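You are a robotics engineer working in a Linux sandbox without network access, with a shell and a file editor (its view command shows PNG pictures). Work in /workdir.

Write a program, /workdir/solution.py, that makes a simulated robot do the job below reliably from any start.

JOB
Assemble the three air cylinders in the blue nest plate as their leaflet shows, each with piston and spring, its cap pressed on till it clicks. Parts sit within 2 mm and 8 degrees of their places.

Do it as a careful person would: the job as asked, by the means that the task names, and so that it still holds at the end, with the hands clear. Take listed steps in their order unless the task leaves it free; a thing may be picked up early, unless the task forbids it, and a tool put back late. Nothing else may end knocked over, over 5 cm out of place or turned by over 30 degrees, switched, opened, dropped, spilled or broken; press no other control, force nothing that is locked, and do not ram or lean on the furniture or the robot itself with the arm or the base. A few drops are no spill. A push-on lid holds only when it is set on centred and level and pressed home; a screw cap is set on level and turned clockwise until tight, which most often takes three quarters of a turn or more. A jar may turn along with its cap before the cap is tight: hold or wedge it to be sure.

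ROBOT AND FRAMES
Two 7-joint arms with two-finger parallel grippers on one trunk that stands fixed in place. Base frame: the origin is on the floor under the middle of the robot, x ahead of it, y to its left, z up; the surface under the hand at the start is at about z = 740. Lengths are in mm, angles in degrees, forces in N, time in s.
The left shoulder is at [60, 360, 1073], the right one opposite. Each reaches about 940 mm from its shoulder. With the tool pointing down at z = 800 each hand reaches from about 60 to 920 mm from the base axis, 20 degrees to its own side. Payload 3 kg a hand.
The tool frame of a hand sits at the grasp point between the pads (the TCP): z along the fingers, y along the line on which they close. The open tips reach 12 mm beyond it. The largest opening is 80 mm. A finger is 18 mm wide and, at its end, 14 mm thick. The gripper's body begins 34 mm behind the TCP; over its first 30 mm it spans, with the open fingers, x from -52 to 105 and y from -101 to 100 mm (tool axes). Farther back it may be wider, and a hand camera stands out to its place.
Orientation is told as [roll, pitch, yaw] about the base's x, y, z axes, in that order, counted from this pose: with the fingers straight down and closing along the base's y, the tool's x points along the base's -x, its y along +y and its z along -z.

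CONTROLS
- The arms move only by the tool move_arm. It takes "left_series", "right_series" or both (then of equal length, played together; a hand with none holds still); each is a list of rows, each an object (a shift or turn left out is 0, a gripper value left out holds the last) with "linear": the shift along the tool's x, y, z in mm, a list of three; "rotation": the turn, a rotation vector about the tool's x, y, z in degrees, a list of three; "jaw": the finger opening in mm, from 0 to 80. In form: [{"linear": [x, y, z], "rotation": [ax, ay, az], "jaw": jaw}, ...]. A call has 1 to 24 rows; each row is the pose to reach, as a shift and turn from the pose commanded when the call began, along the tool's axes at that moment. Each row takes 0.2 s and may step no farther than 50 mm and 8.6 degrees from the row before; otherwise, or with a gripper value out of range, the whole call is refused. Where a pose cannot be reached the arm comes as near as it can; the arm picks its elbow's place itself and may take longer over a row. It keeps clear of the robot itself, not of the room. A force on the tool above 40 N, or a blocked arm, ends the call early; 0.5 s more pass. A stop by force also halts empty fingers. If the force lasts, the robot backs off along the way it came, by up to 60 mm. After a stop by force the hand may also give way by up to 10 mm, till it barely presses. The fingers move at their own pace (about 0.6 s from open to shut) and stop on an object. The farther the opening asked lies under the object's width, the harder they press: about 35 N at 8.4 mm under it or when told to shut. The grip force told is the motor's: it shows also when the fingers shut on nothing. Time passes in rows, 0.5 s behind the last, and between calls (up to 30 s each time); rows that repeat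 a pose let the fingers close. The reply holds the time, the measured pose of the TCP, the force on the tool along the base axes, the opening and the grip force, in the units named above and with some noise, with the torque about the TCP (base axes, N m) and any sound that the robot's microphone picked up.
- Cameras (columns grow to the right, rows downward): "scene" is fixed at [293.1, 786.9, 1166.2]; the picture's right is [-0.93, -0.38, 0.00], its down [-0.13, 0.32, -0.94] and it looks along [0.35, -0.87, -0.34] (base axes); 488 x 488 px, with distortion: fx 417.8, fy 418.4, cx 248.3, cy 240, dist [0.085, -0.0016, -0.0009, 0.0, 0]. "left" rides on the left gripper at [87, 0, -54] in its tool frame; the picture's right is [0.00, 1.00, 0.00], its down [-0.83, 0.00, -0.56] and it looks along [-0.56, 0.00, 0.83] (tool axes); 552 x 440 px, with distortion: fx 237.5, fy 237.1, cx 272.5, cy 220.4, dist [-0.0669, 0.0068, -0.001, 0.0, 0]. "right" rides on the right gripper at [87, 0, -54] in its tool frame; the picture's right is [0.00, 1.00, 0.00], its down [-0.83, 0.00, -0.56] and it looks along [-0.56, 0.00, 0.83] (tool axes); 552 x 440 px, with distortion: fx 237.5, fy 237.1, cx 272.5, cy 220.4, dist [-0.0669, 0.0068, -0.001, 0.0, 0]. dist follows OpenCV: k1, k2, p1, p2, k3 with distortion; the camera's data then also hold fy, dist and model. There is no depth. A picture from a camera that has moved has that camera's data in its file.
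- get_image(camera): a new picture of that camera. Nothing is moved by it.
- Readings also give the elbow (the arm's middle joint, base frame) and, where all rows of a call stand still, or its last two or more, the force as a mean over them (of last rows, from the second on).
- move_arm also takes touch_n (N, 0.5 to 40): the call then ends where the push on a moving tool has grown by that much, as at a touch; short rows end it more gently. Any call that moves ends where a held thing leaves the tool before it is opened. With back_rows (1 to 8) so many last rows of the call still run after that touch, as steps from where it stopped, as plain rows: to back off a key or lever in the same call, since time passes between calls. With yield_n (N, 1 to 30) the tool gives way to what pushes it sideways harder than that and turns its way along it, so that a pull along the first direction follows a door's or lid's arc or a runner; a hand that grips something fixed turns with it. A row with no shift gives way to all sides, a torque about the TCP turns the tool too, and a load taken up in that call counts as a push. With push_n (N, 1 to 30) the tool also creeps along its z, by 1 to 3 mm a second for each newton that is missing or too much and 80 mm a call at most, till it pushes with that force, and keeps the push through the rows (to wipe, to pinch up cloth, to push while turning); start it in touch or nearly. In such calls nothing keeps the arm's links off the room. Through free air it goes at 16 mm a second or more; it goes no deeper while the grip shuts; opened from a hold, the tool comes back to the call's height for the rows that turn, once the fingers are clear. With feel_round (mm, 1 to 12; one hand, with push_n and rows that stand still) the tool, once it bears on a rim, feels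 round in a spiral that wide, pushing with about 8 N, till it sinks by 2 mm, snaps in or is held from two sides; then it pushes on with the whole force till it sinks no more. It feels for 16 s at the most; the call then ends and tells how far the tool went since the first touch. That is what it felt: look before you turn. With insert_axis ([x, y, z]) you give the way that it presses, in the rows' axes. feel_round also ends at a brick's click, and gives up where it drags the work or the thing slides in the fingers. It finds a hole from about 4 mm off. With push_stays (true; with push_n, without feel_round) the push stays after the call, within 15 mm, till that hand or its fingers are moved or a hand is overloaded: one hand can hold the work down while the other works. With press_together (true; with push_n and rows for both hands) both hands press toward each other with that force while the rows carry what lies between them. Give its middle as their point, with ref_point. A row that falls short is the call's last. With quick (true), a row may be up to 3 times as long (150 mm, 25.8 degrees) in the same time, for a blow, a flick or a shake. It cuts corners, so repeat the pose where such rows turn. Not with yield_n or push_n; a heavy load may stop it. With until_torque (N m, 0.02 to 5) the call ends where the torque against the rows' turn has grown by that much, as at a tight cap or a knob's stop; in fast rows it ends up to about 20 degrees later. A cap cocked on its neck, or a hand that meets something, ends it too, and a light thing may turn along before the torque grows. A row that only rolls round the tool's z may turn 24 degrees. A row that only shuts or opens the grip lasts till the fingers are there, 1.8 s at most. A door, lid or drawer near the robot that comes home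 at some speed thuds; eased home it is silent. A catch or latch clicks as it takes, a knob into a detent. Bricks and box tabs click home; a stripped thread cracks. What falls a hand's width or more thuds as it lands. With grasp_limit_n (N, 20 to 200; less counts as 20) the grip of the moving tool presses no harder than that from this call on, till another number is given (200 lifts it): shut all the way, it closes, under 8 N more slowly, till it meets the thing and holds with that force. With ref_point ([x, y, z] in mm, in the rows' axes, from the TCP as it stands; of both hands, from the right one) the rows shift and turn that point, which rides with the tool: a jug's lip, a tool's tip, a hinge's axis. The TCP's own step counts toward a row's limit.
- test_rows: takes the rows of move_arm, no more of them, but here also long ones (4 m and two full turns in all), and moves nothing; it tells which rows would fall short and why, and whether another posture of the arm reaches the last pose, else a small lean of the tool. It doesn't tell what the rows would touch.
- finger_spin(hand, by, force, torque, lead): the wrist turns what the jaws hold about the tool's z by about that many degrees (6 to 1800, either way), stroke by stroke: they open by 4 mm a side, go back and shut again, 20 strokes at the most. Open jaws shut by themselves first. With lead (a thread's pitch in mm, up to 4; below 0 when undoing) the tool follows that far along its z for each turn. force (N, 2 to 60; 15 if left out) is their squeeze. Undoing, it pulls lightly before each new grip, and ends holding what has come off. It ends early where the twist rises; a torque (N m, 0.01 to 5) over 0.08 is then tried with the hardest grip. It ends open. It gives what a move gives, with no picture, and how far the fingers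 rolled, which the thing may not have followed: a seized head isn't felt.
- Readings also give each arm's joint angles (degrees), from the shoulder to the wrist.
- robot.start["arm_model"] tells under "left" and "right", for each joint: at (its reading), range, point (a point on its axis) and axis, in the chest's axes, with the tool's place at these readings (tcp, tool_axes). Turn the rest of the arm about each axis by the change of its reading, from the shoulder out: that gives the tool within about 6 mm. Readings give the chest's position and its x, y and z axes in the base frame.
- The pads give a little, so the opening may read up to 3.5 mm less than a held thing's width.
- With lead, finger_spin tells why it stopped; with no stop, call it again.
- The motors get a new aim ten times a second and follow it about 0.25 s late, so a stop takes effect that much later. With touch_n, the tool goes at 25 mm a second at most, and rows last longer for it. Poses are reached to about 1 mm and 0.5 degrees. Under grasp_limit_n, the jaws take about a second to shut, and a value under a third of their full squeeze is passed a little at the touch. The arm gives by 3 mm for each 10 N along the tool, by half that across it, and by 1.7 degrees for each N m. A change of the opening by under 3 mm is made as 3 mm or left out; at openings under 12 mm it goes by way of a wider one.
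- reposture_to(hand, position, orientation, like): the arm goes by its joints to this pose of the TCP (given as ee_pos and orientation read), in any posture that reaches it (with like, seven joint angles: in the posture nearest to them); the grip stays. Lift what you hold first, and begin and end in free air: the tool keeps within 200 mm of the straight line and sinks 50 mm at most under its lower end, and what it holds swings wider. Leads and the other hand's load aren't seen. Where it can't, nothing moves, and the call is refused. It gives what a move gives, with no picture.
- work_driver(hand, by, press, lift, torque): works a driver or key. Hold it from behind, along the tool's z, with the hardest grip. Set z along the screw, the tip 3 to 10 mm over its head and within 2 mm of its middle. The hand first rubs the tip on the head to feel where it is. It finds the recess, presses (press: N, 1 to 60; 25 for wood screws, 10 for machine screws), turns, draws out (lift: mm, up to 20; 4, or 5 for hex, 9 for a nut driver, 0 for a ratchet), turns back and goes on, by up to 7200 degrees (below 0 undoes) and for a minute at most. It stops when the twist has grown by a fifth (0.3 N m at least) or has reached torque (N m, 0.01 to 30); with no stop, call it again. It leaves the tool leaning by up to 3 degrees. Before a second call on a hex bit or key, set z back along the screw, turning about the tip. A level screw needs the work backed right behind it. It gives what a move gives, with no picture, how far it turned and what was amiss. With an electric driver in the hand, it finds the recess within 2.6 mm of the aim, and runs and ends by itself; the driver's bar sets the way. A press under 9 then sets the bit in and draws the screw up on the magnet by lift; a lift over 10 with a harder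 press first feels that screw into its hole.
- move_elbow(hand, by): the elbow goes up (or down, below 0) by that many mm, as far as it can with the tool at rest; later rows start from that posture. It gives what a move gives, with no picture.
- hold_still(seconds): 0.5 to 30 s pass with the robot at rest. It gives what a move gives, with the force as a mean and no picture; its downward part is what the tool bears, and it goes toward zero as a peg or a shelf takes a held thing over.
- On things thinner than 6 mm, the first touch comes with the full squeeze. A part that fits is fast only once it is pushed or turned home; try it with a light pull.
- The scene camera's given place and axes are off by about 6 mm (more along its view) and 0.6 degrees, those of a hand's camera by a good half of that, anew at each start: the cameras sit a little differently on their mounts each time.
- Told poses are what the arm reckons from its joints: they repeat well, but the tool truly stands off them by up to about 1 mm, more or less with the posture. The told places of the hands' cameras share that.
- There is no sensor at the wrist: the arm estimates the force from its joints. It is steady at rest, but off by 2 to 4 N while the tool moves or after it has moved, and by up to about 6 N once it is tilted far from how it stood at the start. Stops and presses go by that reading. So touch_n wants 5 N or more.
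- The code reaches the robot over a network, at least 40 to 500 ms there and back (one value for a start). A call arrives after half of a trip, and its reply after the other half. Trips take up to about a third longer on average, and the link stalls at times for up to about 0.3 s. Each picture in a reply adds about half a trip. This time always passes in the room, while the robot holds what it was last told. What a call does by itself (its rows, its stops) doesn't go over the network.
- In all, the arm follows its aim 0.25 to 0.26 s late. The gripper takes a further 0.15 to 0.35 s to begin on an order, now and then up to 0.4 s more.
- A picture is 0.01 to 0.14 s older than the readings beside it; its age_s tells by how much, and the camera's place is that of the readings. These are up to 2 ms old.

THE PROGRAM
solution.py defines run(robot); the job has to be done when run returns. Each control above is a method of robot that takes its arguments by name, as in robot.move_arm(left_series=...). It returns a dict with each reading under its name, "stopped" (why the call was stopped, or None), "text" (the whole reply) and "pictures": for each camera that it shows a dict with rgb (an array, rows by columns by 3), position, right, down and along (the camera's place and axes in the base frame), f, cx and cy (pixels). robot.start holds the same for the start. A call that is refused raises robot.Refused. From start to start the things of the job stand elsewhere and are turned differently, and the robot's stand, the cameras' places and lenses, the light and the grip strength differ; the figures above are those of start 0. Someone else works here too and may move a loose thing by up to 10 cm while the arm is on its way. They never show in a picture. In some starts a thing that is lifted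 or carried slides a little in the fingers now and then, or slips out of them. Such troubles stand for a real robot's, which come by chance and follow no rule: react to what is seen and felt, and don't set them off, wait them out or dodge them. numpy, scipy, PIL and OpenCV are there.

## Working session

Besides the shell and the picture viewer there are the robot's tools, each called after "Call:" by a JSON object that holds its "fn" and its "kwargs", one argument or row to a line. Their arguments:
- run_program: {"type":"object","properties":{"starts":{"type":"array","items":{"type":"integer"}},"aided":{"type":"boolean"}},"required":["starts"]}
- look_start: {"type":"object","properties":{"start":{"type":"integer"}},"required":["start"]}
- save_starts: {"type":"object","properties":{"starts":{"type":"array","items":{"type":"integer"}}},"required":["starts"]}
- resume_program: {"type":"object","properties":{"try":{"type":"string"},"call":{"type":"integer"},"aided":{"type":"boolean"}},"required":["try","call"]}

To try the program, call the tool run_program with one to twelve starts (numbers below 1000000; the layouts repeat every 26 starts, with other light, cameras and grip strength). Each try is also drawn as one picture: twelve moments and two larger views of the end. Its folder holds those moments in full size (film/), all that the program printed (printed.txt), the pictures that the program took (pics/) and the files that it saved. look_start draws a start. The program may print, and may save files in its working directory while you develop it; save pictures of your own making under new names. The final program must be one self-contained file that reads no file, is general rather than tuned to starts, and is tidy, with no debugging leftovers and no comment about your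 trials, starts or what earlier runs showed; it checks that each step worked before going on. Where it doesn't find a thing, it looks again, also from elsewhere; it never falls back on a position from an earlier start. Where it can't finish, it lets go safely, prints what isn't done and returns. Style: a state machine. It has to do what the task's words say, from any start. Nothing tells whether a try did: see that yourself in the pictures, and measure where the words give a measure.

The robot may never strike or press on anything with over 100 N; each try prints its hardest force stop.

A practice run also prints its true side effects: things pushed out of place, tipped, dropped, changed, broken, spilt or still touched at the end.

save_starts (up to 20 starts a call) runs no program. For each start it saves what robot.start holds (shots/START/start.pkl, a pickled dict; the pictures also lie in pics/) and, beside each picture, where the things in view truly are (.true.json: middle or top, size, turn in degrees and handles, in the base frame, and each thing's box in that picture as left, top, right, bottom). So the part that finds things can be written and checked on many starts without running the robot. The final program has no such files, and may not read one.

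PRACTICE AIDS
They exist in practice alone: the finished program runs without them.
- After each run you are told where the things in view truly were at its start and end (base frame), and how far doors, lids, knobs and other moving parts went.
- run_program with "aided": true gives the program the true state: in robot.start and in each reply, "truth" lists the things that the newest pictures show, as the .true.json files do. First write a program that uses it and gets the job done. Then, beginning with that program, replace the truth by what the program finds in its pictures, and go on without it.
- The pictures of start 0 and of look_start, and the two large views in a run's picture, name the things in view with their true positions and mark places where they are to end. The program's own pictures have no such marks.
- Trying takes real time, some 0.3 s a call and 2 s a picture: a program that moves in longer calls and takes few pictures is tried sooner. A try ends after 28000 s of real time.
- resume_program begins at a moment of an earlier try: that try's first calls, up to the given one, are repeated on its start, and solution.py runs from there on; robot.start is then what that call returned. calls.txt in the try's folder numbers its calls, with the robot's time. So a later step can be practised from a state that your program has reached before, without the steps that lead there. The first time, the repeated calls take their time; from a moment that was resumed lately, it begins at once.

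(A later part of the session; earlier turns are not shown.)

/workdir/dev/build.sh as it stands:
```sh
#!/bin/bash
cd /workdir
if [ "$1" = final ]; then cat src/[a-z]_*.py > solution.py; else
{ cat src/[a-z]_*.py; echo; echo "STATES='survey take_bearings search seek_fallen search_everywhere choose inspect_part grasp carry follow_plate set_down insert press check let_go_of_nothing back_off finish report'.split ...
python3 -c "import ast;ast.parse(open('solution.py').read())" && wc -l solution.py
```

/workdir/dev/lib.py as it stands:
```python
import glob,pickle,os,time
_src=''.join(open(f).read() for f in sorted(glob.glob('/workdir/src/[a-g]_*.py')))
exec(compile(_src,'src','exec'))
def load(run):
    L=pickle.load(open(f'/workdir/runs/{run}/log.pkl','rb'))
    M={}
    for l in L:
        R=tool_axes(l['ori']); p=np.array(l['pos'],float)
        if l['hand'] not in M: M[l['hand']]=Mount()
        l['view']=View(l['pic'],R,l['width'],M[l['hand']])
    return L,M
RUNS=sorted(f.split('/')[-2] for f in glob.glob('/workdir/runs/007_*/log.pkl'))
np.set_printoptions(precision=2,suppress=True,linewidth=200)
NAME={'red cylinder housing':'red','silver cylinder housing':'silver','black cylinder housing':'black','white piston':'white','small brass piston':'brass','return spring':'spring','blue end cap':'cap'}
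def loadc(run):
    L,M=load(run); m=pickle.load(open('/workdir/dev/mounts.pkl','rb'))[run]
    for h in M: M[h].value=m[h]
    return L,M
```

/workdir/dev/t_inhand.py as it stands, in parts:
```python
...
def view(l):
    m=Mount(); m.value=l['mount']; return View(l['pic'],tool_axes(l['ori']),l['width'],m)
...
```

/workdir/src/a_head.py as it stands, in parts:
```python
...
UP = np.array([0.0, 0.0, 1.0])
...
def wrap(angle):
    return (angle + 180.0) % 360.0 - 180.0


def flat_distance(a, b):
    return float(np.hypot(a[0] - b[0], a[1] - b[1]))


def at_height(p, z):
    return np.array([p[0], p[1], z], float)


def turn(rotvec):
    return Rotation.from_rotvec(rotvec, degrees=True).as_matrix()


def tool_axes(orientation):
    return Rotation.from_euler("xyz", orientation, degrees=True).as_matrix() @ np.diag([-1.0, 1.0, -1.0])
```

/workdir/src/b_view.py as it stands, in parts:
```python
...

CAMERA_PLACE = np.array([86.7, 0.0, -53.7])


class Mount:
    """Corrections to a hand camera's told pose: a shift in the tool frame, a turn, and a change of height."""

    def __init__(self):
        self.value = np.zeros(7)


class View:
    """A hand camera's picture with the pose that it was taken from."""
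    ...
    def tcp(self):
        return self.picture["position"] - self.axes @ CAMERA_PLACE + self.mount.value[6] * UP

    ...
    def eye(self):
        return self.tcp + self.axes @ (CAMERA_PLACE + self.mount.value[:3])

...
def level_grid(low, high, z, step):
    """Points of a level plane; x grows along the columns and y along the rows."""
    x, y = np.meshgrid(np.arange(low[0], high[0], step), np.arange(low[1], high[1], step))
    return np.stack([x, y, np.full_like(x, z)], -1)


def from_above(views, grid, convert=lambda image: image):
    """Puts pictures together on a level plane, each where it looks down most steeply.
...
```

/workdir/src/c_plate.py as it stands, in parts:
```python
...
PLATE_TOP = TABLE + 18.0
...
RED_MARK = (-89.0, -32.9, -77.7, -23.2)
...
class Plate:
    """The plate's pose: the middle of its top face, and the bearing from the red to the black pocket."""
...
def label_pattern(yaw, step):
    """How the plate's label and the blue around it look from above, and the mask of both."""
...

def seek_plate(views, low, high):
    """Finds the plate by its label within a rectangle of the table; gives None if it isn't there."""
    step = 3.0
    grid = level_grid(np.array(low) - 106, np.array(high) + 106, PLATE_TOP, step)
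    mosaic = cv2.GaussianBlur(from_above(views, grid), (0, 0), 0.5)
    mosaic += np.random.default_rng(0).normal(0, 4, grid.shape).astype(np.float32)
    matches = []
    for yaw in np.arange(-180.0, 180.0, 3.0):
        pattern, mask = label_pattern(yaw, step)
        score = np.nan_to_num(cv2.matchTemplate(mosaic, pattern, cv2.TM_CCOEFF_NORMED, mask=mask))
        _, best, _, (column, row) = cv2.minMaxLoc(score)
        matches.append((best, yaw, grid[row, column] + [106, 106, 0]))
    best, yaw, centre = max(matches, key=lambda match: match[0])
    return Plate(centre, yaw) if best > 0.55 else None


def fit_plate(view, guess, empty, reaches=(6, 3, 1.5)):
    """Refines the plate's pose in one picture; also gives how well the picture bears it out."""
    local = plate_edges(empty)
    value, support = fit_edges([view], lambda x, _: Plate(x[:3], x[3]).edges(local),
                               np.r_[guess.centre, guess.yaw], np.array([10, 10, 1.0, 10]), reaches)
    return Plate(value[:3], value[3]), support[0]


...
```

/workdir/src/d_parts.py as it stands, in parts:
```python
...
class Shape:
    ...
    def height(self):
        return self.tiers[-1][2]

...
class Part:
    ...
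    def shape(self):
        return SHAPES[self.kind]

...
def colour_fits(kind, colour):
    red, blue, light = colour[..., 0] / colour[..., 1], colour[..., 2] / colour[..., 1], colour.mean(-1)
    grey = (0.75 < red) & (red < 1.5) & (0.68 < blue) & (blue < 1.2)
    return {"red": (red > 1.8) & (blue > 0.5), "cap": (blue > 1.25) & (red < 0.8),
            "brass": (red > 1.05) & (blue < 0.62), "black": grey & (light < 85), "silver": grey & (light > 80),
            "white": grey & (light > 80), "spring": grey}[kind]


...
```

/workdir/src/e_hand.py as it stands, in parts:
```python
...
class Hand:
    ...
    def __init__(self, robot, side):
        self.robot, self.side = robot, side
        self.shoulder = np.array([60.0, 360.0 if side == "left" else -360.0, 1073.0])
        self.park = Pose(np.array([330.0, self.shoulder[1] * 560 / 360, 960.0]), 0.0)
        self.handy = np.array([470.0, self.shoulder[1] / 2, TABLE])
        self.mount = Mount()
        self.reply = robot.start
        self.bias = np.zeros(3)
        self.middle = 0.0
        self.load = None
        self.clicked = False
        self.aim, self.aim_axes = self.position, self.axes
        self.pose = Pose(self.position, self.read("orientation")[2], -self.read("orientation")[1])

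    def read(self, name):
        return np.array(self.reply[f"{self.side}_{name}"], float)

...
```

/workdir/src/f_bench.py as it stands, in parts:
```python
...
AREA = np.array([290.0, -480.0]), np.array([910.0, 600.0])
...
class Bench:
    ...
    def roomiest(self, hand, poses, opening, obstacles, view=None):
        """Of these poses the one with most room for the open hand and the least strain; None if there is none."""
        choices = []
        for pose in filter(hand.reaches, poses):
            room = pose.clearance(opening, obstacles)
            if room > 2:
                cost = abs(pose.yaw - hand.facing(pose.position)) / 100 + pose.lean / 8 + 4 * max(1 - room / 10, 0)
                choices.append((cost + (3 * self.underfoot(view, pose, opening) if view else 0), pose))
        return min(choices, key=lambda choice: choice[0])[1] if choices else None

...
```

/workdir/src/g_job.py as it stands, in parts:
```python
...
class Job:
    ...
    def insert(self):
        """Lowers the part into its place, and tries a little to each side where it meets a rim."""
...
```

View /tmp/s.png

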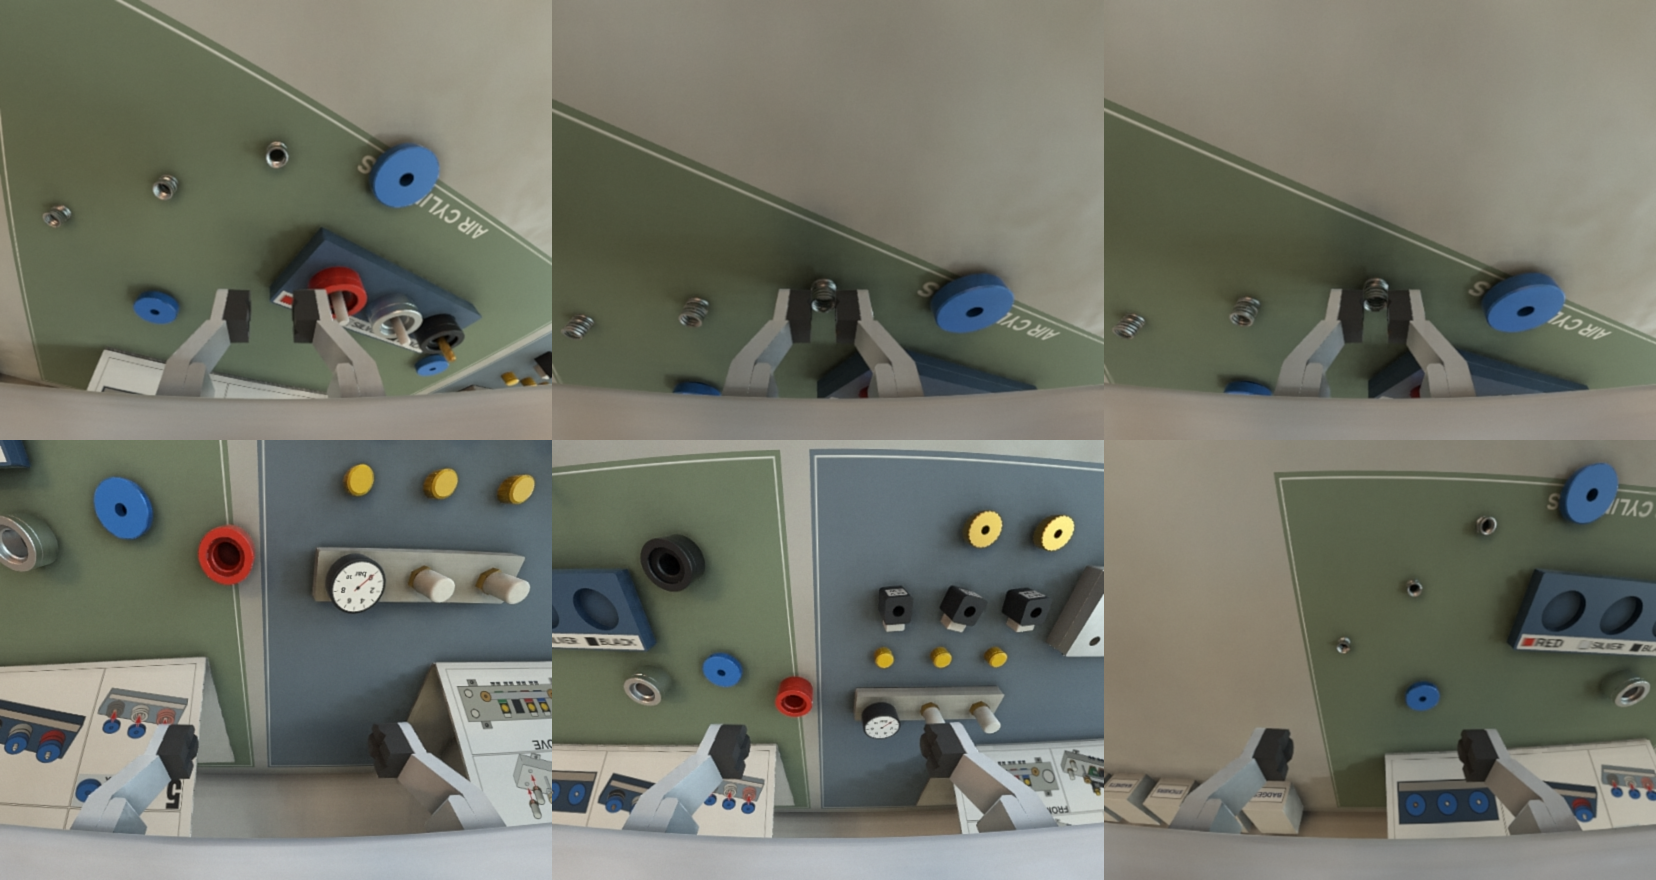

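```bash
cd /workdir && cat > dev/t_off.py <<'E'
import sys; sys.path.insert(0,'dev')
from lib import *
for run in sys.argv[1:]:
    try: L=pickle.load(open(run+'/log.pkl','rb'))
    except Exception: continue
    out=[]
    for h in ('left','right'):
        ls=[l for l in L if l['hand']==h]
        d=np.array([(np.array(l['pic']['position'])-l['pos'])@tool_axes(l['ori']) for l in ls])
        a=np.array([np.array(l['pic']['along'])@tool_axes(l['ori']) for l in ls])
        out.append('%s sd %.1f ang %.1f mount %s f %.0f'%(np.median(d,0).round(1),d.std(0).max(),np.degrees(np.arctan2(-np.median(a[:,0]),np.median(a[:,2]))),ls[-1]['mount'].round(1),ls[0]['pic']['f']))
    print(run[5:],' | '.join(out).replace('  ',' '))
E
python3 dev/t_off.py runs/019* runs/020* runs/021* runs/027*
```

```text
019_start14 [ 86.4 -0.4 -52.3] sd 0.2 ang 34.2 mount [-3.9 -1.4 0.2 -0.1 0.  0.1 1. ] f 238 | [ 87.  0.1 -53.3] sd 0.2 ang 34.2 mount [ 2.7 -0.8 -4.2 -0.3 -0.  0.2 0.8] f 238
019_start21 [ 86.9  0.2 -52.5] sd 0.3 ang 34.2 mount [-4.8 -2.1 7.9 0.3 -0.1 0.3 1. ] f 238 | [ 86.3  0.2 -53.3] sd 0.2 ang 34.2 mount [ 0.9 0.7 -2.6 -0.1 0. -0.1 -0.2] f 238
019_start7 [ 86.7  0.3 -52.6] sd 0.2 ang 34.2 mount [-3.2 -1.6 -1.6 0.2 0.2 0.4 0.6] f 238 | [ 86.3 -0.3 -53.3] sd 0.2 ang 34.2 mount [ 2.8 -2.4 -3.1 -0.1 0.4 0.1 0.3] f 238
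019_start9 [ 86.3 -0.2 -52.5] sd 0.2 ang 34.3 mount [-0.9 1.6 5.2 -0.1 0.  0.1 0.5] f 238 | [ 86.9 -0.1 -53.3] sd 0.3 ang 34.3 mount [ 1.5 -2.4 2.8 0.  0.1 0.3 0.2] f 238
020_start1 [ 86.9 -0.5 -52.2] sd 0.3 ang 34.3 mount [-1.7 -0.5 -1.7 0.3 0. -0.2 1.2] f 238 | [ 86.  0.4 -52. ] sd 0.2 ang 34.2 mount [ 5.4 2.1 -8.4 0.  0.2 -0.1 0.8] f 238
020_start10 [ 86.3 -0.5 -52.2] sd 0.2 ang 34.2 mount [ 1.5 3.3 -0.3 0.1 -0.2 0.  0.7] f 238 | [ 87.1  0. -53.3] sd 0.3 ang 34.2 mount [ 3.2 1.6 -1.7 0.1 0.2 0.1 1.3] f 238
020_start11 [ 86.1  0. -52.1] sd 0.3 ang 34.2 mount [ 5.4 -1.7 1.4 0.1 0.1 -0.4 1. ] f 238 | [ 86.9 -0.5 -53.2] sd 0.3 ang 34.2 mount [-4.2 -1.7 2.2 0.1 0.2 0.2 0.4] f 238
020_start17 [ 86.3 -0.3 -52.5] sd 0.3 ang 34.3 mount [ 0.2 -3.1 1.5 -0.4 -0.2 0.3 0. ] f 238 | [ 86.9  0. -53.3] sd 0.3 ang 34.3 mount [ 1.7 -2.2 3.7 0. -0.4 -0.2 0.8] f 238
020_start18 [ 87.  -0.1 -52.3] sd 0.3 ang 34.3 mount [-1.8 -0.8 0.9 0.3 -0.3 -0.  0.8] f 238 | [ 86.4  0.4 -53.3] sd 0.2 ang 34.3 mount [-1.3 -1.  0.2 0.2 -0.1 0.2 0.5] f 238
020_start19 [ 86.2 -0. -52.3] sd 0.3 ang 34.3 mount [ 1.9 -1.3 0.5 -0.4 0.2 0.2 1.3] f 238 | [ 86.9 -0.4 -53.3] sd 0.3 ang 34.2 mount [ 0.9 0.7 -1.5 -0.1 -0.  0.2 -0. ] f 238
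020_start22 [ 86.7  0.6 -52. ] sd 0.3 ang 34.3 mount [-2.4 1.4 -2.4 0.2 0.  0.2 1.2] f 238 | [ 86.2 -0.4 -53.1] sd 0.3 ang 34.2 mount [ 1.  1.9 -1.  0.2 0.7 0.1 0.6] f 238
020_start24 [ 86.3 -0.3 -52.5] sd 0.3 ang 34.2 mount [-3.  1.5 2.4 -0.2 0.4 0.2 0.7] f 238 | [ 87.  -0.1 -53.3] sd 0.3 ang 34.2 mount [ 4.  1.2 -4.3 -0.3 -0.3 0.  0.2] f 238
020_start25 [ 86.4 -0.5 -52.3] sd 0.3 ang 34.2 mount [-2.  2.7 -0.8 0. -0.2 -0.4 1.4] f 238 | [ 87.  0. -53.2] sd 0.3 ang 34.3 mount [-3.4 -1.5 -0.3 0.2 0.2 -0.1 0.2] f 238
020_start29 [ 86.1 -0.3 -52.1] sd 0.3 ang 34.1 mount [-1.2 -3.4 4.2 -0.2 0.2 -0.2 1.8] f 238 | [ 87.1 -0.3 -53.2] sd 0.3 ang 34.2 mount [ 4.3 0.7 -2. -0.1 -0.8 0.2 0.8] f 238
021_start36 [ 86.4 -0.5 -52.2] sd 0.2 ang 34.2 mount [ 2.7 1.7 -7.4 -0.1 -0.1 0.2 1.2] f 238 | [ 87.1  0.1 -53.2] sd 0.3 ang 34.3 mount [0. 0. 0. 0. 0. 0. 0.] f 238
021_start37 [ 86.2 -0.3 -52.1] sd 0.3 ang 34.3 mount [-1.7 -0.7 -2.  0.2 0.3 0.  1. ] f 238 | [ 87.2 -0.1 -53.2] sd 0.2 ang 34.2 mount [ 0.1 -1.2 1.3 0.1 0.4 0.1 0.9] f 238
021_start45 [ 87.  0.3 -52.3] sd 0.3 ang 34.3 mount [ 1.1 2.6 -0.2 -0.1 -0.1 0.  0.7] f 238 | [ 86.2  0.1 -53.2] sd 0.3 ang 34.2 mount [ 1. -1.2 2.5 -0.  0.3 0.3 0.5] f 238
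021_start48 [ 86.7 -0.4 -52.4] sd 0.3 ang 34.2 mount [ 1.7 -2. -3.4 0.1 0.3 -0.5 1.3] f 238 | [ 86.9  0.4 -53.3] sd 0.2 ang 34.2 mount [-1.7 3. -0.1 0.2 0.1 0.  0.1] f 238
027_start62 [ 86.4 -0.2 -52.6] sd 0.2 ang 34.2 mount [-1.7 0.3 3.5 0.1 -0. -0.1 1.1] f 238 | [ 87.  -0.1 -53.3] sd 0.3 ang 34.2 mount [-1.4 1.9 -2.5 0.2 0. -0.1 0.2] f 238
027_start64 [ 86.5  0.5 -52.2] sd 0.2 ang 34.3 mount [-1.8 -0.7 -2.9 0.2 -0.1 0.5 0.9] f 238 | [ 86.2 -0.3 -53.2] sd 0.3 ang 34.3 mount [-1.2 -2.8 -5.  0.1 0.1 0.1 0.5] f 238
027_start67 [ 86.7 -0.4 -52.4] sd 0.3 ang 34.2 mount [ 0.8 -0.5 -6.6 -0.5 -0.1 -0.3 1.4] f 238 | [ 86.9  0.3 -53.3] sd 0.3 ang 34.2 mount [ 4.2 3.4 3.4 -0.1 -0.2 -0.1 0.7] f 238
027_start68 [ 86.3 -0.5 -52.1] sd 0.3 ang 34.2 mount [-0. -1. -7.4 -0.1 -0.4 0.3 1.5] f 238 | [ 87.2 -0.2 -53.2] sd 0.4 ang 34.2 mount [0. 0. 0. 0. 0. 0. 0.] f 238
027_start70 [ 86.9  0.1 -52.5] sd 0.3 ang 34.2 mount [-5.4 -0.3 4.8 0.3 -0.1 -0.4 0.3] f 238 | [ 86.3  0.2 -53.3] sd 0.2 ang 34.2 mount [ 4.1 2.6 -6.4 -0.  0.1 0.2 0.3] f 238
027_start71 [ 86.7 -0.6 -52. ] sd 0.4 ang 34.2 mount [-2.8 3.1 5.3 -0.  0.3 0.1 0.7] f 238 | [ 87.1  0.4 -53.2] sd 0.3 ang 34.2 mount [-0.5 -0.6 -2.1 -0.4 0.1 -0.1 0.4] f 238
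027_start73 [ 86.2 -0.4 -52.2] sd 0.2 ang 34.3 mount [ 0.4 1.6 -3.3 0.1 -0.1 -0.2 1.3] f 238 | [ 87.1 -0. -53.2] sd 0.3 ang 34.3 mount [ 1.7 1.8 -2.1 -0.2 -0.2 -0.1 0.1] f 238
027_start74 [ 86.2  0.4 -52.4] sd 0.2 ang 34.2 mount [ 1. -4.2 -4.6 -0.1 -0.2 0.3 0.5] f 238 | [ 82.1 -0.4 -46.7] sd 0.2 ang 34.2 mount [ 10.1  0.4 -13.  0.2  0.1 -0.2  0.6] f 238
```

Call:
{"fn": "save_starts", "kwargs": {
  "starts": [74,53,60,75,76,77,78,79,80,81,82,83]
}}

```text
shots/74: start.pkl, pics/000_scene.true.json, pics/000_right.true.json, pics/000_left.true.json
shots/53: start.pkl, pics/000_scene.true.json, pics/000_right.true.json, pics/000_left.true.json
shots/60: start.pkl, pics/000_scene.true.json, pics/000_right.true.json, pics/000_left.true.json
shots/75: start.pkl, pics/000_scene.true.json, pics/000_right.true.json, pics/000_left.true.json
shots/76: start.pkl, pics/000_scene.true.json, pics/000_right.true.json, pics/000_left.true.json
shots/77: start.pkl, pics/000_scene.true.json, pics/000_right.true.json, pics/000_left.true.json
shots/78: start.pkl, pics/000_scene.true.json, pics/000_right.true.json, pics/000_left.true.json
shots/79: start.pkl, pics/000_scene.true.json, pics/000_right.true.json, pics/000_left.true.json
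shots/80: start.pkl, pics/000_scene.true.json, pics/000_right.true.json, pics/000_left.true.json
shots/81: start.pkl, pics/000_scene.true.json, pics/000_right.true.json, pics/000_left.true.json
shots/82: start.pkl, pics/000_scene.true.json, pics/000_right.true.json, pics/000_left.true.json
shots/83: start.pkl, pics/000_scene.true.json, pics/000_right.true.json, pics/000_left.true.json
```

```bash
cd /workdir; python3 - <<'E'
import sys; sys.path.insert(0,'dev')
from lib import *
s=pickle.load(open('shots/74/start.pkl','rb'))
print(s.keys()); print({k:v for k,v in s['pictures']['right'].items() if k!='rgb'}); print(s['text'][:1500])
for f in sorted(glob.glob('shots/*/start.pkl'),key=lambda f:int(f.split('/')[1])):
    s=pickle.load(open(f,'rb'))
    print(f.split('/')[1],*[((np.array(s['pictures'][h]['position'])-s[h+'_ee_pos'])@tool_axes(s[h+'_orientation'])).round(1) for h in ('left','right')])
E
```

```text
dict_keys(['stopped', 'text', 'time', 'left_ee_pos', 'left_orientation', 'left_ft_force', 'left_wrist_torque', 'left_grip_width', 'left_grip_force', 'left_joint angles', 'left_elbow', 'right_ee_pos', 'right_orientation', 'right_ft_force', 'right_wrist_torque', 'right_grip_width', 'right_grip_force', 'right_joint angles', 'right_elbow', 'chest position', 'chest axes', 'pictures', 'arm_model'])
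{'position': array([ 438.3, -299.8, 1096.5]), 'right': array([0., 1., 0.]), 'down': array([ 0.83, -0.  ,  0.56]), 'along': array([ 0.56, -0.  , -0.83]), 'f': 237.5, 'cx': 272.5, 'cy': 220.4, 'fy': 237.1, 'dist': array([-0.07,  0.01, -0.  ,  0.  ,  0.  ]), 'model': 'radial', 'age_s': 0.067}
time: 0.0
left_ee_pos: [624.6, 169.3, 1043.6]
left_orientation: [-0.1, 0.0, 0.0]
left_ft_force: [0.0, 0.0, 0.0]
left_wrist_torque: [0.0, 0.0, 0.0]
left_grip_width: 80.0
left_grip_force: 0.1
left_joint angles: [11.9, 9.7, 7.1, 110.3, -1.2, 60.1, 19.5]
left_elbow: [189.0, 321.9, 1370.9]
right_ee_pos: [520.4, -299.7, 1049.7]
right_orientation: [0.0, 0.0, -0.1]
right_ft_force: [0.0, 0.0, 0.0]
right_wrist_torque: [0.0, 0.0, 0.0]
right_grip_width: 80.0
right_grip_force: 0.1
right_joint angles: [2.6, -12.9, 4.7, 136.3, 1.3, 56.6, 6.6]
right_elbow: [70.1, -353.1, 1399.0]
chest position: [0.1, -0.1, 1073.0]
chest axes: [[1.0, 0.0004, 0.0], [-0.0004, 1.0, 0.0], [0.0, 0.0, 1.0]]
0 [ 86.3  -0.2 -52.1] [ 86.6  -0.7 -53.4]
1 [ 87.2  -0.4 -52.2] [ 86.2   0.5 -52. ]
2 [ 87.2  -0.1 -52.4] [ 86.7   0.5 -53.7]
4 [ 86.9  -0.3 -52.3] [ 87.2   0.1 -53.1]
5 [ 86.5   0.5 -51.9] [ 86.    0.3 -53.4]
6 [ 87.   -0.5 -52.5] [ 86.6   0.1 -53.1]
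7 [ 86.6   0.5 -52.2] [ 86.3   0.1 -53.3]
8 [ 86.4  -0.7 -52.3] [ 86.8  -0.4 -53.4]
9 [ 86.4  -0.2 -52.7] [ 87.   -0.3 -53.6]
10 [ 86.6  -0.6 -52.5] [ 86.9   0.1 -53.1]
11 [ 86.3  -0.3 -52.1] [ 86.8  -0.4 -53.2]
12 [ 86.7   0.3 -52.7] [ 86.2  -0.1 -53.4]
14 [ 86.5  -0.4 -52.2] [ 87.4  -0.1 -53. ]
15 [ 86.1   0.4 -51.9] [ 86.4  -0.2 -53. ]
16 [ 86.2  -0.4 -52.1] [ 86.1  -0.4 -52.2]
17 [ 86.4  -0.5 -52.3] [ 87.   -0.2 -53.1]
18 [ 86.9   0.3 -52.4] [ 86.7   0.5 -53.1]
19 [ 86.2  -0.3 -51.9] [ 87.   -0.5 -53. ]
20 [ 86.7   0.6 -52.1] [ 86.4   0.4 -53.3]
21 [ 86.7   0.6 -52.4] [ 86.3   0.3 -53.2]
22 [ 86.2   0.6 -51.6] [ 85.8  -0.5 -53.1]
23 [ 85.7  -0.2 -52. ] [ 86.5  -0.5 -53. ]
24 [ 86.6  -0.3 -52.7] [ 86.8  -0.3 -53.3]
25 [ 86.3  -0.6 -51.8] [ 87.3  -0.2 -53.4]
29 [ 86.5  -0.7 -51.9] [ 87.1  -0.3 -53.1]
53 [ 86.4  -0.1 -52.2] [ 86.9  -0.5 -53.2]
60 [ 87.1  -0.4 -52.1] [ 86.9   0.6 -53.1]
74 [ 86.1   0.3 -52.4] [ 82.1  -0.2 -46.8]
75 [ 87.2  -0.3 -52.3] [ 86.9   0.  -53.1]
76 [ 86.8  -0.3 -52.1] [ 87.1   0.1 -53.2]
77 [ 87.2   0.  -52. ] [ 86.6   0.3 -53.3]
78 [ 87.    0.6 -51.9] [ 86.4   0.6 -53.3]
79 [ 87.4   0.1 -51.9] [ 86.4   0.7 -53.3]
80 [ 86.2   0.2 -52. ] [ 86.4  -0.7 -53.1]
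81 [ 87.   -0.8 -52.3] [ 87.3   0.3 -52.9]
82 [ 87.    0.4 -52.3] [ 85.1   0.2 -51.5]
83 [ 86.7  -0.4 -52.3] [ 87.1  -0.3 -53.3]
```

```bash
cd /workdir && cat > dev/t_seek.py <<'E'
import sys; sys.path.insert(0,'dev')
from lib import *
from multiprocessing import Pool
cv2.setNumThreads(1)
def scores(views,z,tr):
    step=3.0
    grid=level_grid(AREA[0]-106,AREA[1]+106,z,step)
    mosaic=cv2.GaussianBlur(from_above(views,grid),(0,0),0.5)+np.random.default_rng(0).normal(0,4,grid.shape).astype(np.float32)
    T=F=0
    for yaw in np.arange(-180.,180,3):
        pat,mask=label_pattern(yaw,step)
        s=np.nan_to_num(cv2.matchTemplate(mosaic,pat,cv2.TM_CCOEFF_NORMED,mask=mask))
        c=grid[:s.shape[0],:s.shape[1],:2]+106
        near=(np.linalg.norm(c-tr[0][:2],axis=-1)<25)&(abs(wrap(yaw-tr[1]))<12)
        T=max(T,s[near].max(initial=0)); F=max(F,s[~near].max() if abs(wrap(yaw-tr[1]))>=12 else s[np.linalg.norm(c-tr[0][:2],axis=-1)>70].max())
    return T,F
def one(run):
    L=pickle.load(open(run+'/log.pkl','rb')); tr=L[-1]['plate']
    M={h:Mount() for h in('left','right')}
    vs=[View(l['pic'],tool_axes(l['ori']),l['width'],M[l['hand']]) for l in L[:18]]
    t0=time.time(); out=['all %.2f/%.2f'%scores(vs,PLATE_TOP,tr)]; dt=time.time()-t0
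    for nm,v in (('L',vs[:9]),('R',vs[9:])):
        out.append(nm+' '+' '.join('%.2f/%.2f'%scores(v,PLATE_TOP+dz,tr) for dz in(-10,0,10)))
    print(run[5:],' | '.join(out),'%.1fs'%dt,flush=True)
Pool(2).map(one,sys.argv[1:],1)
E
timeout 560 python3 dev/t_seek.py runs/027_start{74,62,64,67,68,70,71,73} runs/020_start{1,25} runs/019_start{21,9}
```

```text
027_start74 all 0.68/0.68 | L 0.70/0.67 0.81/0.68 0.75/0.69 | R 0.74/0.68 0.70/0.68 0.75/0.69 7.8s
027_start62 all 0.81/0.64 | L 0.76/0.68 0.81/0.67 0.80/0.67 | R 0.75/0.68 0.79/0.69 0.73/0.68 7.8s
027_start64 all 0.82/0.68 | L 0.83/0.69 0.87/0.68 0.78/0.71 | R 0.81/0.66 0.81/0.66 0.72/0.65 7.6s
027_start67 all 0.76/0.70 | L 0.79/0.75 0.77/0.70 0.72/0.76 | R 0.60/0.67 0.78/0.67 0.77/0.66 7.8s
027_start68 all 0.80/0.69 | L 0.85/0.69 0.80/0.69 0.67/0.68 | R 0.72/0.69 0.75/0.70 0.67/0.69 7.4s
027_start70 all 0.83/0.67 | L 0.44/0.70 0.45/0.67 0.46/0.69 | R 0.82/0.70 0.83/0.71 0.71/0.71 7.5s
027_start71 all 0.84/0.67 | L 0.58/0.73 0.80/0.67 0.86/0.67 | R 0.82/0.69 0.81/0.68 0.70/0.68 7.6s
027_start73 all 0.81/0.67 | L 0.84/0.68 0.82/0.67 0.75/0.67 | R 0.78/0.68 0.79/0.68 0.73/0.67 7.6s
020_start1 all 0.81/0.70 | L 0.41/0.71 0.41/0.70 0.44/0.67 | R 0.75/0.66 0.81/0.66 0.73/0.66 7.2s
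020_start25 all 0.84/0.67 | L 0.84/0.68 0.84/0.68 0.81/0.70 | R 0.22/0.70 0.14/0.69 0.10/0.69 7.7s
019_start21 all 0.77/0.70 | L 0.74/0.67 0.79/0.70 0.83/0.67 | R 0.77/0.68 0.80/0.68 0.74/0.67 7.7s
019_start9 all 0.82/0.66 | L 0.73/0.69 0.83/0.66 0.73/0.66 | R 0.74/0.67 0.74/0.67 0.69/0.67 7.8s
```

```bash
cd /workdir && python3 - <<'E'
p='src/c_plate.py'; s=open(p).read()
s=s.replace('''    mosaic += np.random.default_rng(0).normal(0, 4, grid.shape).astype(np.float32)
''','''    red = cv2.dilate(colour_fits("red", mosaic + 1).astype(np.float32), np.ones((3, 3), np.uint8))
    mosaic += np.random.default_rng(0).normal(0, 4, grid.shape).astype(np.float32)
    mark = at_height(np.reshape(RED_MARK, (2, 2)).mean(0), 0.0)
''')
s=s.replace('''        _, best, _, (column, row) = cv2.minMaxLoc(score)
        matches.append((best, yaw, grid[row, column] + [106, 106, 0]))
''','''        left, top, _ = np.round((turn(yaw * UP) @ mark + 106) / step).astype(int)
        score += 0.25 * red[top:top + score.shape[0], left:left + score.shape[1]]
        _, best, _, (column, row) = cv2.minMaxLoc(score)
        matches.append((best, yaw, grid[row, column] + [106, 106, 0]))
''')
open(p,'w').write(s)

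p='src/b_view.py'; s=open(p).read()
s=s.replace('''CAMERA_PLACE = np.array([86.7, 0.0, -53.7])
''','''CAMERA_PLACE = np.array([86.7, 0.0, -53.7])
CAMERA_SIGHT = np.array([-0.56, 0.0, 0.83])
CAMERA_SAG = {"left": 1.3, "right": 0.4}
''')
s=s.replace('''    """Corrections to a hand camera's told pose: a shift in the tool frame, a turn, and a change of height."""

    def __init__(self):
        self.value = np.zeros(7)
''','''    """A hand camera's told place in the tool frame, and corrections: a shift, a turn, and a change of height.

    A camera may be set forward on its mount, along its line of sight.
    """

    def __init__(self, side, told):
        forward = (told - CAMERA_PLACE) @ CAMERA_SIGHT - CAMERA_SAG[side]
        self.place = CAMERA_PLACE + forward * (forward > 0.7) * CAMERA_SIGHT
        self.value = np.zeros(7)
''')
s=s.replace('self.picture["position"] - self.axes @ CAMERA_PLACE +','self.picture["position"] - self.axes @ self.mount.place +')
s=s.replace('self.axes @ (CAMERA_PLACE + self.mount.value[:3])','self.axes @ (self.mount.place + self.mount.value[:3])')
open(p,'w').write(s)
p='src/e_hand.py'; s=open(p).read()
s=s.replace('''        self.mount = Mount()
        self.reply = robot.start
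        self.bias = np.zeros(3)
''','''        self.reply = robot.start
        self.bias = np.zeros(3)
        self.mount = Mount(side, (robot.start["pictures"][side]["position"] - self.position) @ self.axes)
''')
open(p,'w').write(s)
s=open('dev/lib.py').read()
s=s.replace("def load(run):","_Mount=Mount\ndef Mount(side='left',told=CAMERA_PLACE): return _Mount(side,told)\ndef load(run):",1)
open('dev/lib.py','w').write(s)
s=open('dev/t_seek.py').read()
s=s.replace("    mosaic=cv2.GaussianBlur(from_above(views,grid),(0,0),0.5)+np","    m0=cv2.GaussianBlur(from_above(views,grid),(0,0),0.5); red=cv2.dilate(colour_fits('red',m0+1).astype(np.float32),np.ones((3,3),np.uint8)); mark=at_height(np.reshape(RED_MARK,(2,2)).mean(0),0.)\n    mosaic=m0+np")
s=s.replace("        c=grid","        left,top,_=np.round((turn(yaw*UP)@mark+106)/step).astype(int); s+=0.25*red[top:top+s.shape[0],left:left+s.shape[1]]\n        c=grid")
a=s.index("    for nm,v in"); b=s.index("    print(run")
s=s[:a]+'''    true={l['hand']:l['mount'] for l in L}
    for e in ((14,-14),(-14,14),(14,14),(-14,-14)):
        for h,x in zip(M,e): M[h].value=true[h]+np.r_[x*CAMERA_SIGHT,0,0,0,0]
        out.append('%.2f/%.2f'%scores(vs,PLATE_TOP,tr))
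'''+s[b:]
open('dev/t_seek.py','w').write(s)
E
timeout 570 python3 dev/t_seek.py runs/027_start{74,62,64,67,68,70,71,73} runs/020_start{1,25,10,11,17,18,19,22,24,29} runs/019_start{21,9,7,14}
```

```text
027_start62 all 1.06/0.73 | 0.98/0.80 | 0.92/0.72 | 1.02/0.79 | 1.07/0.71 7.7s
027_start74 all 0.93/0.79 | 0.55/0.78 | 0.84/0.74 | 0.99/0.79 | 0.54/0.74 7.8s
027_start64 all 1.07/0.68 | 0.91/0.68 | 0.93/0.73 | 1.04/0.67 | 0.98/0.74 7.4s
027_start67 all 1.01/0.70 | 1.04/0.74 | 1.11/0.72 | 1.04/0.74 | 1.11/0.72 7.5s
027_start68 all 1.05/0.78 | 1.01/0.80 | 1.02/0.76 | 1.01/0.80 | 1.02/0.76 7.4s
027_start70 all 1.08/0.76 | 1.04/0.80 | 1.06/0.73 | 1.05/0.79 | 1.04/0.74 7.5s
027_start71 all 1.09/0.69 | 0.97/0.80 | 0.79/0.71 | 0.95/0.81 | 0.74/0.69 7.8s
027_start73 all 1.06/0.67 | 0.92/0.72 | 0.97/0.72 | 1.14/0.72 | 1.09/0.72 7.9s
020_start1 all 1.06/0.81 | 1.06/0.79 | 0.99/0.69 | 0.98/0.80 | 1.06/0.77 7.8s
020_start25 all 1.09/0.74 | 1.09/0.77 | 1.07/0.71 | 1.09/0.77 | 1.07/0.70 7.9s
020_start10 all 1.09/0.74 | 0.94/0.77 | 0.89/0.73 | 0.99/0.76 | 1.04/0.72 7.7s
020_start11 all 0.93/0.73 | 1.00/0.72 | 0.68/0.71 | 1.11/0.73 | 0.72/0.71 7.8s
020_start17 all 1.11/0.67 | 1.09/0.68 | 1.10/0.67 | 1.09/0.70 | 1.11/0.66 7.6s
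020_start18 all 1.07/0.79 | 1.02/0.81 | 1.05/0.77 | 1.03/0.81 | 1.02/0.78 7.8s
020_start19 all 1.07/0.77 | 0.92/0.80 | 0.90/0.69 | 0.97/0.82 | 0.99/0.72 7.9s
020_start22 all 0.91/0.81 | 0.81/0.80 | 0.89/0.76 | 0.93/0.82 | 0.78/0.80 8.0s
020_start24 all 1.07/0.73 | 1.01/0.70 | 1.11/0.72 | 1.11/0.70 | 1.02/0.72 7.2s
020_start29 all 1.11/0.63 | 0.99/0.72 | 0.98/0.65 | 0.96/0.72 | 1.01/0.65 7.2s
019_start21 all 1.02/0.70 | 0.92/0.72 | 0.91/0.65 | 1.12/0.72 | 1.05/0.65 7.6s
019_start9 all 1.07/0.66 | 0.99/0.66 | 1.02/0.63 | 1.00/0.66 | 1.01/0.63 7.6s
019_start7 all 1.13/0.65 | 0.83/0.66 | 0.84/0.68 | 0.84/0.66 | 0.84/0.68 7.9s
019_start14 all 1.04/0.73 | 0.84/0.68 | 0.74/0.70 | 1.11/0.68 | 1.03/0.70 7.8s
```

```bash
cd /workdir && python3 - <<'E'
p='src/c_plate.py'; s=open(p).read()
a=s.index('def seek_plate'); b=s.index('def fit_plate')
s=s[:a]+'''def match_label(views, low, high):
    """The plate within a rectangle of the table whose label fits some pictures best, and its score."""
    step = 3.0
    grid = level_grid(np.array(low) - 106, np.array(high) + 106, PLATE_TOP, step)
    mosaic = cv2.GaussianBlur(from_above(views, grid), (0, 0), 0.5)
    red = cv2.dilate(colour_fits("red", mosaic + 1).astype(np.float32), np.ones((3, 3), np.uint8))
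    mosaic += np.random.default_rng(0).normal(0, 4, grid.shape).astype(np.float32)
    mark = at_height(np.reshape(RED_MARK, (2, 2)).mean(0), 0.0)
    matches = []
    for yaw in np.arange(-180.0, 180.0, 3.0):
        pattern, mask = label_pattern(yaw, step)
        score = np.nan_to_num(cv2.matchTemplate(mosaic, pattern, cv2.TM_CCOEFF_NORMED, mask=mask))
        left, top, _ = np.round((turn(yaw * UP) @ mark + 106) / step).astype(int)
        score += 0.25 * red[top:top + score.shape[0], left:left + score.shape[1]]
        _, best, _, (column, row) = cv2.minMaxLoc(score)
        matches.append((Plate(grid[row, column] + [106, 106, 0], yaw), best))
    return max(matches, key=lambda match: match[1])


def seek_plate(views, low, high):
    """Finds the plate within a rectangle, in the pictures of each camera by themselves; None if it isn't there."""
    matches = [match_label([view for view in views if view.mount is mount], low, high)
               for mount in {view.mount for view in views}]
    plate, score = max(matches, key=lambda match: match[1])
    return plate if score > 0.55 else None


'''+s[b:]
open(p,'w').write(s)
E
cat > dev/t_seek2.py <<'E'
import sys; sys.path.insert(0,'dev')
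from lib import *
from multiprocessing import Pool
cv2.setNumThreads(1)
def one(run):
    L=pickle.load(open(run+'/log.pkl','rb')); tr=L[-1]['plate']
    M={h:Mount() for h in('left','right')}
    vs=[View(l['pic'],tool_axes(l['ori']),l['width'],M[l['hand']]) for l in L[:18]]
    true={l['hand']:l['mount'] for l in L}; out=[]
    for v,h in ((vs[:9],'left'),(vs[9:],'right')):
        for e in (None,-14,14):
            M[h].value=true[h]+np.r_[e*CAMERA_SIGHT,0,0,0,0] if e else np.zeros(7)
            p,s=match_label(v,*AREA); ok=flat_distance(p.centre,tr[0])<30 and abs(wrap(p.yaw-tr[1]))<10
            out.append('%.2f%s'%(s,' ' if ok else 'x'))
    print(run[5:],'y %4.0f'%tr[0][1],' '.join(out),flush=True)
Pool(2).map(one,sys.argv[1:],1)
E
timeout 575 python3 dev/t_seek2.py runs/027_start{74,62,64,67,68,70,71,73} runs/020_start{1,25,10,11,17,18,19,22,24,29} runs/019_start{21,9,7,14}
```

```text
027_start62 y  110 1.06  1.04  0.98  1.04  0.91  0.96 
027_start74 y   25 1.06  0.80  0.98  0.94  0.78x 0.91 
027_start64 y   73 1.12  0.98  1.01  1.06  0.96  0.98 
027_start67 y  177 1.02  1.11  1.04  1.03  0.88x 0.89x
027_start70 y  -30 0.82x 0.81x 0.81x 1.08  1.04  1.05 
027_start68 y  161 1.05  1.02  1.01  1.00  0.99  0.89x
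027_start73 y    9 1.07  1.05  1.01  1.04  1.06  1.04 
027_start71 y  -48 1.05  0.94  0.97  1.06  0.96  0.91 
020_start25 y  172 1.09  1.07  1.09  0.78x 0.77x 0.79x
020_start1 y  -93 0.81x 0.82x 0.79x 1.06  1.06  0.98 
020_start11 y   96 1.12  0.71x 1.07  1.12  1.03  1.04 
020_start10 y  110 1.09  0.99  0.93  1.10  0.91  0.98 
020_start17 y  174 1.11  1.10  1.09  0.69x 0.69x 0.68x
020_start18 y  -31 0.81x 0.80x 0.81x 1.07  1.02  1.04 
020_start19 y  -48 1.10  0.96  0.98  1.06  0.92  0.91 
020_start22 y   27 1.06  0.87  1.03  1.07  0.80  1.00 
020_start24 y  -88 0.73x 0.72x 0.70x 1.07  1.01  1.11 
020_start29 y   79 1.11  0.99  0.98  1.01  1.01  1.02 
019_start21 y    9 1.04  1.03  1.02  1.05  1.06  1.04 
019_start9 y   78 1.08  1.02  1.00  0.99  0.98  0.97 
019_start7 y  122 1.14  0.85  0.84  1.06  0.79  0.89 
019_start14 y  -16 1.10  0.86  0.93  1.09  1.04  1.01 
```

```bash
cd /workdir && dev/build.sh
```

```text
2004 solution.py
```

Call:
{"fn": "run_program", "kwargs": {
  "starts": [74,82,75,76,77,78,79,80,81,83,84,85],
  "aided": true
}}

```text
start 74: the program ran to its end; ended at 2308 s after 1386 calls; force stops 0; side effects: none; picture: runs/029_start74/film.png
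truly, at the start (base frame, mm): blue nest plate middle [589.0, 26.0, 749.0], turned 88.0 degrees; red cylinder housing middle [696.0, 261.0, 752.0], turned 112.0 degrees; white piston middle [432.0, 4.0, 759.0], turned -42.0 degrees; return spring middle [626.0, -241.0, 746.0], turned 24.0 degrees; silver cylinder housing middle [680.0, 96.0, 752.0], turned -35.0 degrees; white piston middle [412.0, -272.0, 759.0], turned 32.0 degrees; return spring middle [515.0, -122.0, 746.0], turned 34.0 degrees; black cylinder housing middle [551.0, 174.0, 752.0], turned -12.0 degrees; small brass piston middle [479.0, 77.0, 759.0], turned 10.0 degrees; return spring middle [566.0, -175.0, 746.0], turned -145.0 degrees; blue end cap middle [490.0, -46.0, 746.0], turned 150.0 degrees; blue end cap middle [663.0, 185.0, 746.0], turned 62.0 degrees; blue end cap middle [696.0, -153.0, 746.0], turned 101.0 degrees; pressure gauge middle [713.0, 355.0, 764.0], turned -90.0 degrees; solenoid coil middle [592.0, 356.0, 754.0], turned -85.0 degrees; yellow coil cap middle [648.0, 355.0, 747.0], turned 90.0 degrees
truly, at the end (base frame, mm): blue nest plate middle [589.0, 26.0, 749.0], turned 88.0 degrees; red cylinder housing middle [581.0, -35.0, 762.0], turned 83.0 degrees; white piston middle [581.0, -35.0, 772.0], turned -56.0 degrees; return spring middle [587.0, 88.0, 765.0], turned 51.0 degrees; silver cylinder housing middle [584.0, 27.0, 762.0], turned -55.0 degrees; white piston middle [584.0, 27.0, 772.0], turned 52.0 degrees; black cylinder housing middle [588.0, 88.0, 762.0], turned -31.0 degrees; small brass piston middle [588.0, 88.0, 772.0], turned -2.0 degrees; blue end cap middle [581.0, -35.0, 777.0], turned 112.0 degrees; blue end cap middle [607.0, 59.0,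 773.0], turned 79.0 degrees; blue end cap middle [584.0, 27.0, 777.0], turned 128.0 degrees; brass thumb nut middle [528.0, 475.0, 747.0], turned 90.0 degrees; brass thumb nut middle [528.0, 415.0, 747.0], turned 90.0 degrees; solenoid coil middle [592.0, 476.0, 754.0], turned -82.0 degrees; solenoid coil middle [592.0, 414.0, 754.0], turned -102.0 degrees; air cylinder leaflet middle [903.0, 21.0, 873.0], turned -87.0 degrees
                                
                                                                                                                                                                                                                                                                                                                                                                                                                
                                                                                                                                                                                                                                                                                                                                                                                                                
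                                                                                                                                                                                                                                                                                                                                                                                                                
                                                                                                                                                                                                                                                                                                                                                                                                                
                                                                                                                                                                                                                                                                                                                                                                                                                
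                                                                                                                                                                                                                                                                                                                                                                                                                
[11] report right t=2308   done 11 a part could not be found

start 82: the program ran to its end; ended at 773 s after 468 calls; force stops 0; side effects: none; picture: runs/029_start82/film.png
truly, at the start (base frame, mm): blue nest plate middle [562.0, -72.0, 749.0], turned 90.0 degrees; red cylinder housing middle [788.0, 420.0, 752.0], turned 63.0 degrees; white piston middle [720.0, 14.0, 759.0], turned 11.0 degrees; return spring middle [765.0, -94.0, 746.0], turned -174.0 degrees; silver cylinder housing middle [426.0, 246.0, 752.0], turned -125.0 degrees; white piston middle [543.0, 92.0, 759.0], turned 48.0 degrees; return spring middle [791.0, 118.0, 746.0], turned 87.0 degrees; black cylinder housing middle [638.0, 400.0, 752.0], turned -105.0 degrees; small brass piston middle [733.0, -29.0, 759.0], turned 37.0 degrees; return spring middle [759.0, 52.0, 746.0], turned 135.0 degrees; blue end cap middle [520.0, 336.0, 746.0], turned 180.0 degrees; blue end cap middle [532.0, 420.0, 746.0], turned -69.0 degrees; blue end cap middle [661.0, 155.0, 746.0], turned -111.0 degrees
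truly, at the end (base frame, mm): blue nest plate middle [562.0, -72.0, 749.0], turned 90.0 degrees; red cylinder housing middle [557.0, -134.0, 762.0], turned 13.0 degrees; white piston middle [557.0, -73.0, 772.0], turned -1.0 degrees; silver cylinder housing middle [557.0, -73.0, 762.0], turned -149.0 degrees; white piston middle [557.0, -134.0, 772.0], turned 32.0 degrees; black cylinder housing middle [557.0, -11.0, 762.0], turned -155.0 degrees; small brass piston middle [557.0, -10.0, 772.0], turned 34.0 degrees; blue end cap middle [557.0, -73.0, 777.0], turned 139.0 degrees; blue end cap middle [557.0, -134.0, 777.0], turned -143.0 degrees; blue end cap middle [557.0, -11.0, 777.0], turned -139.0 degrees
                                                       
                                                                                                                                                                                                                                                                                                                                                                                                                
                                                                                                                                                                                                                                                                                                                                                                                                                
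                                                                                                                                                                                                                                                                                                                                                                                                                
                                                                                                                                                                                                                                                                                                                                                                                                                
                                                                                                                                                                                                                                                                                                                                                                                                                
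                                                                                                                                                                                                                                                                                                                                                                                                                
[12] report left t=773   done 12 None

start 75: the program ran to its end; ended at 775 s after 478 calls; force stops 0; side effects: none; picture: runs/029_start75/film.png
truly, at the start (base frame, mm): blue nest plate middle [668.0, 149.0, 749.0], turned -90.0 degrees; red cylinder housing middle [778.0, 138.0, 752.0], turned -126.0 degrees; white piston middle [741.0, 47.0, 759.0], turned -95.0 degrees; return spring middle [839.0, 115.0, 746.0], turned 56.0 degrees; silver cylinder housing middle [686.0, 383.0, 752.0], turned -85.0 degrees; white piston middle [743.0, -65.0, 759.0], turned -84.0 degrees; return spring middle [525.0, -41.0, 746.0], turned -93.0 degrees; black cylinder housing middle [578.0, 475.0, 752.0], turned 131.0 degrees; small brass piston middle [856.0, 167.0, 759.0], turned 105.0 degrees; return spring middle [787.0, 33.0, 746.0], turned 89.0 degrees; blue end cap middle [536.0, 333.0, 746.0], turned 135.0 degrees; blue end cap middle [573.0, 243.0, 746.0], turned 105.0 degrees; blue end cap middle [814.0, 395.0, 746.0], turned -13.0 degrees; solenoid coil middle [692.0, 556.0, 754.0], turned -85.0 degrees; brass thumb nut middle [628.0, 615.0, 747.0], turned 90.0 degrees; yellow coil cap middle [748.0, 555.0, 747.0], turned 90.0 degrees
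truly, at the end (base frame, mm): blue nest plate middle [668.0, 149.0, 749.0], turned -90.0 degrees; red cylinder housing middle [672.0, 211.0, 762.0], turned -124.0 degrees; silver cylinder housing middle [673.0, 149.0, 762.0], turned -136.0 degrees; white piston middle [673.0, 149.0, 772.0], turned -66.0 degrees; black cylinder housing middle [673.0, 86.0, 762.0], turned 64.0 degrees; small brass piston middle [673.0, 86.0, 772.0], turned 91.0 degrees; blue end cap middle [672.0, 211.0, 777.0], turned 93.0 degrees; blue end cap middle [673.0, 149.0, 777.0], turned 98.0 degrees; blue end cap middle [673.0, 86.0, 777.0], turned -59.0 degrees; air cylinder leaflet middle [1008.0, 188.0, 873.0], turned -90.0 degrees; solenoid coil middle [692.0, 556.0, 754.0], turned -85.0 degrees
                                                       
                                                                                                                                                                                                                                                                                                                                                                                                                
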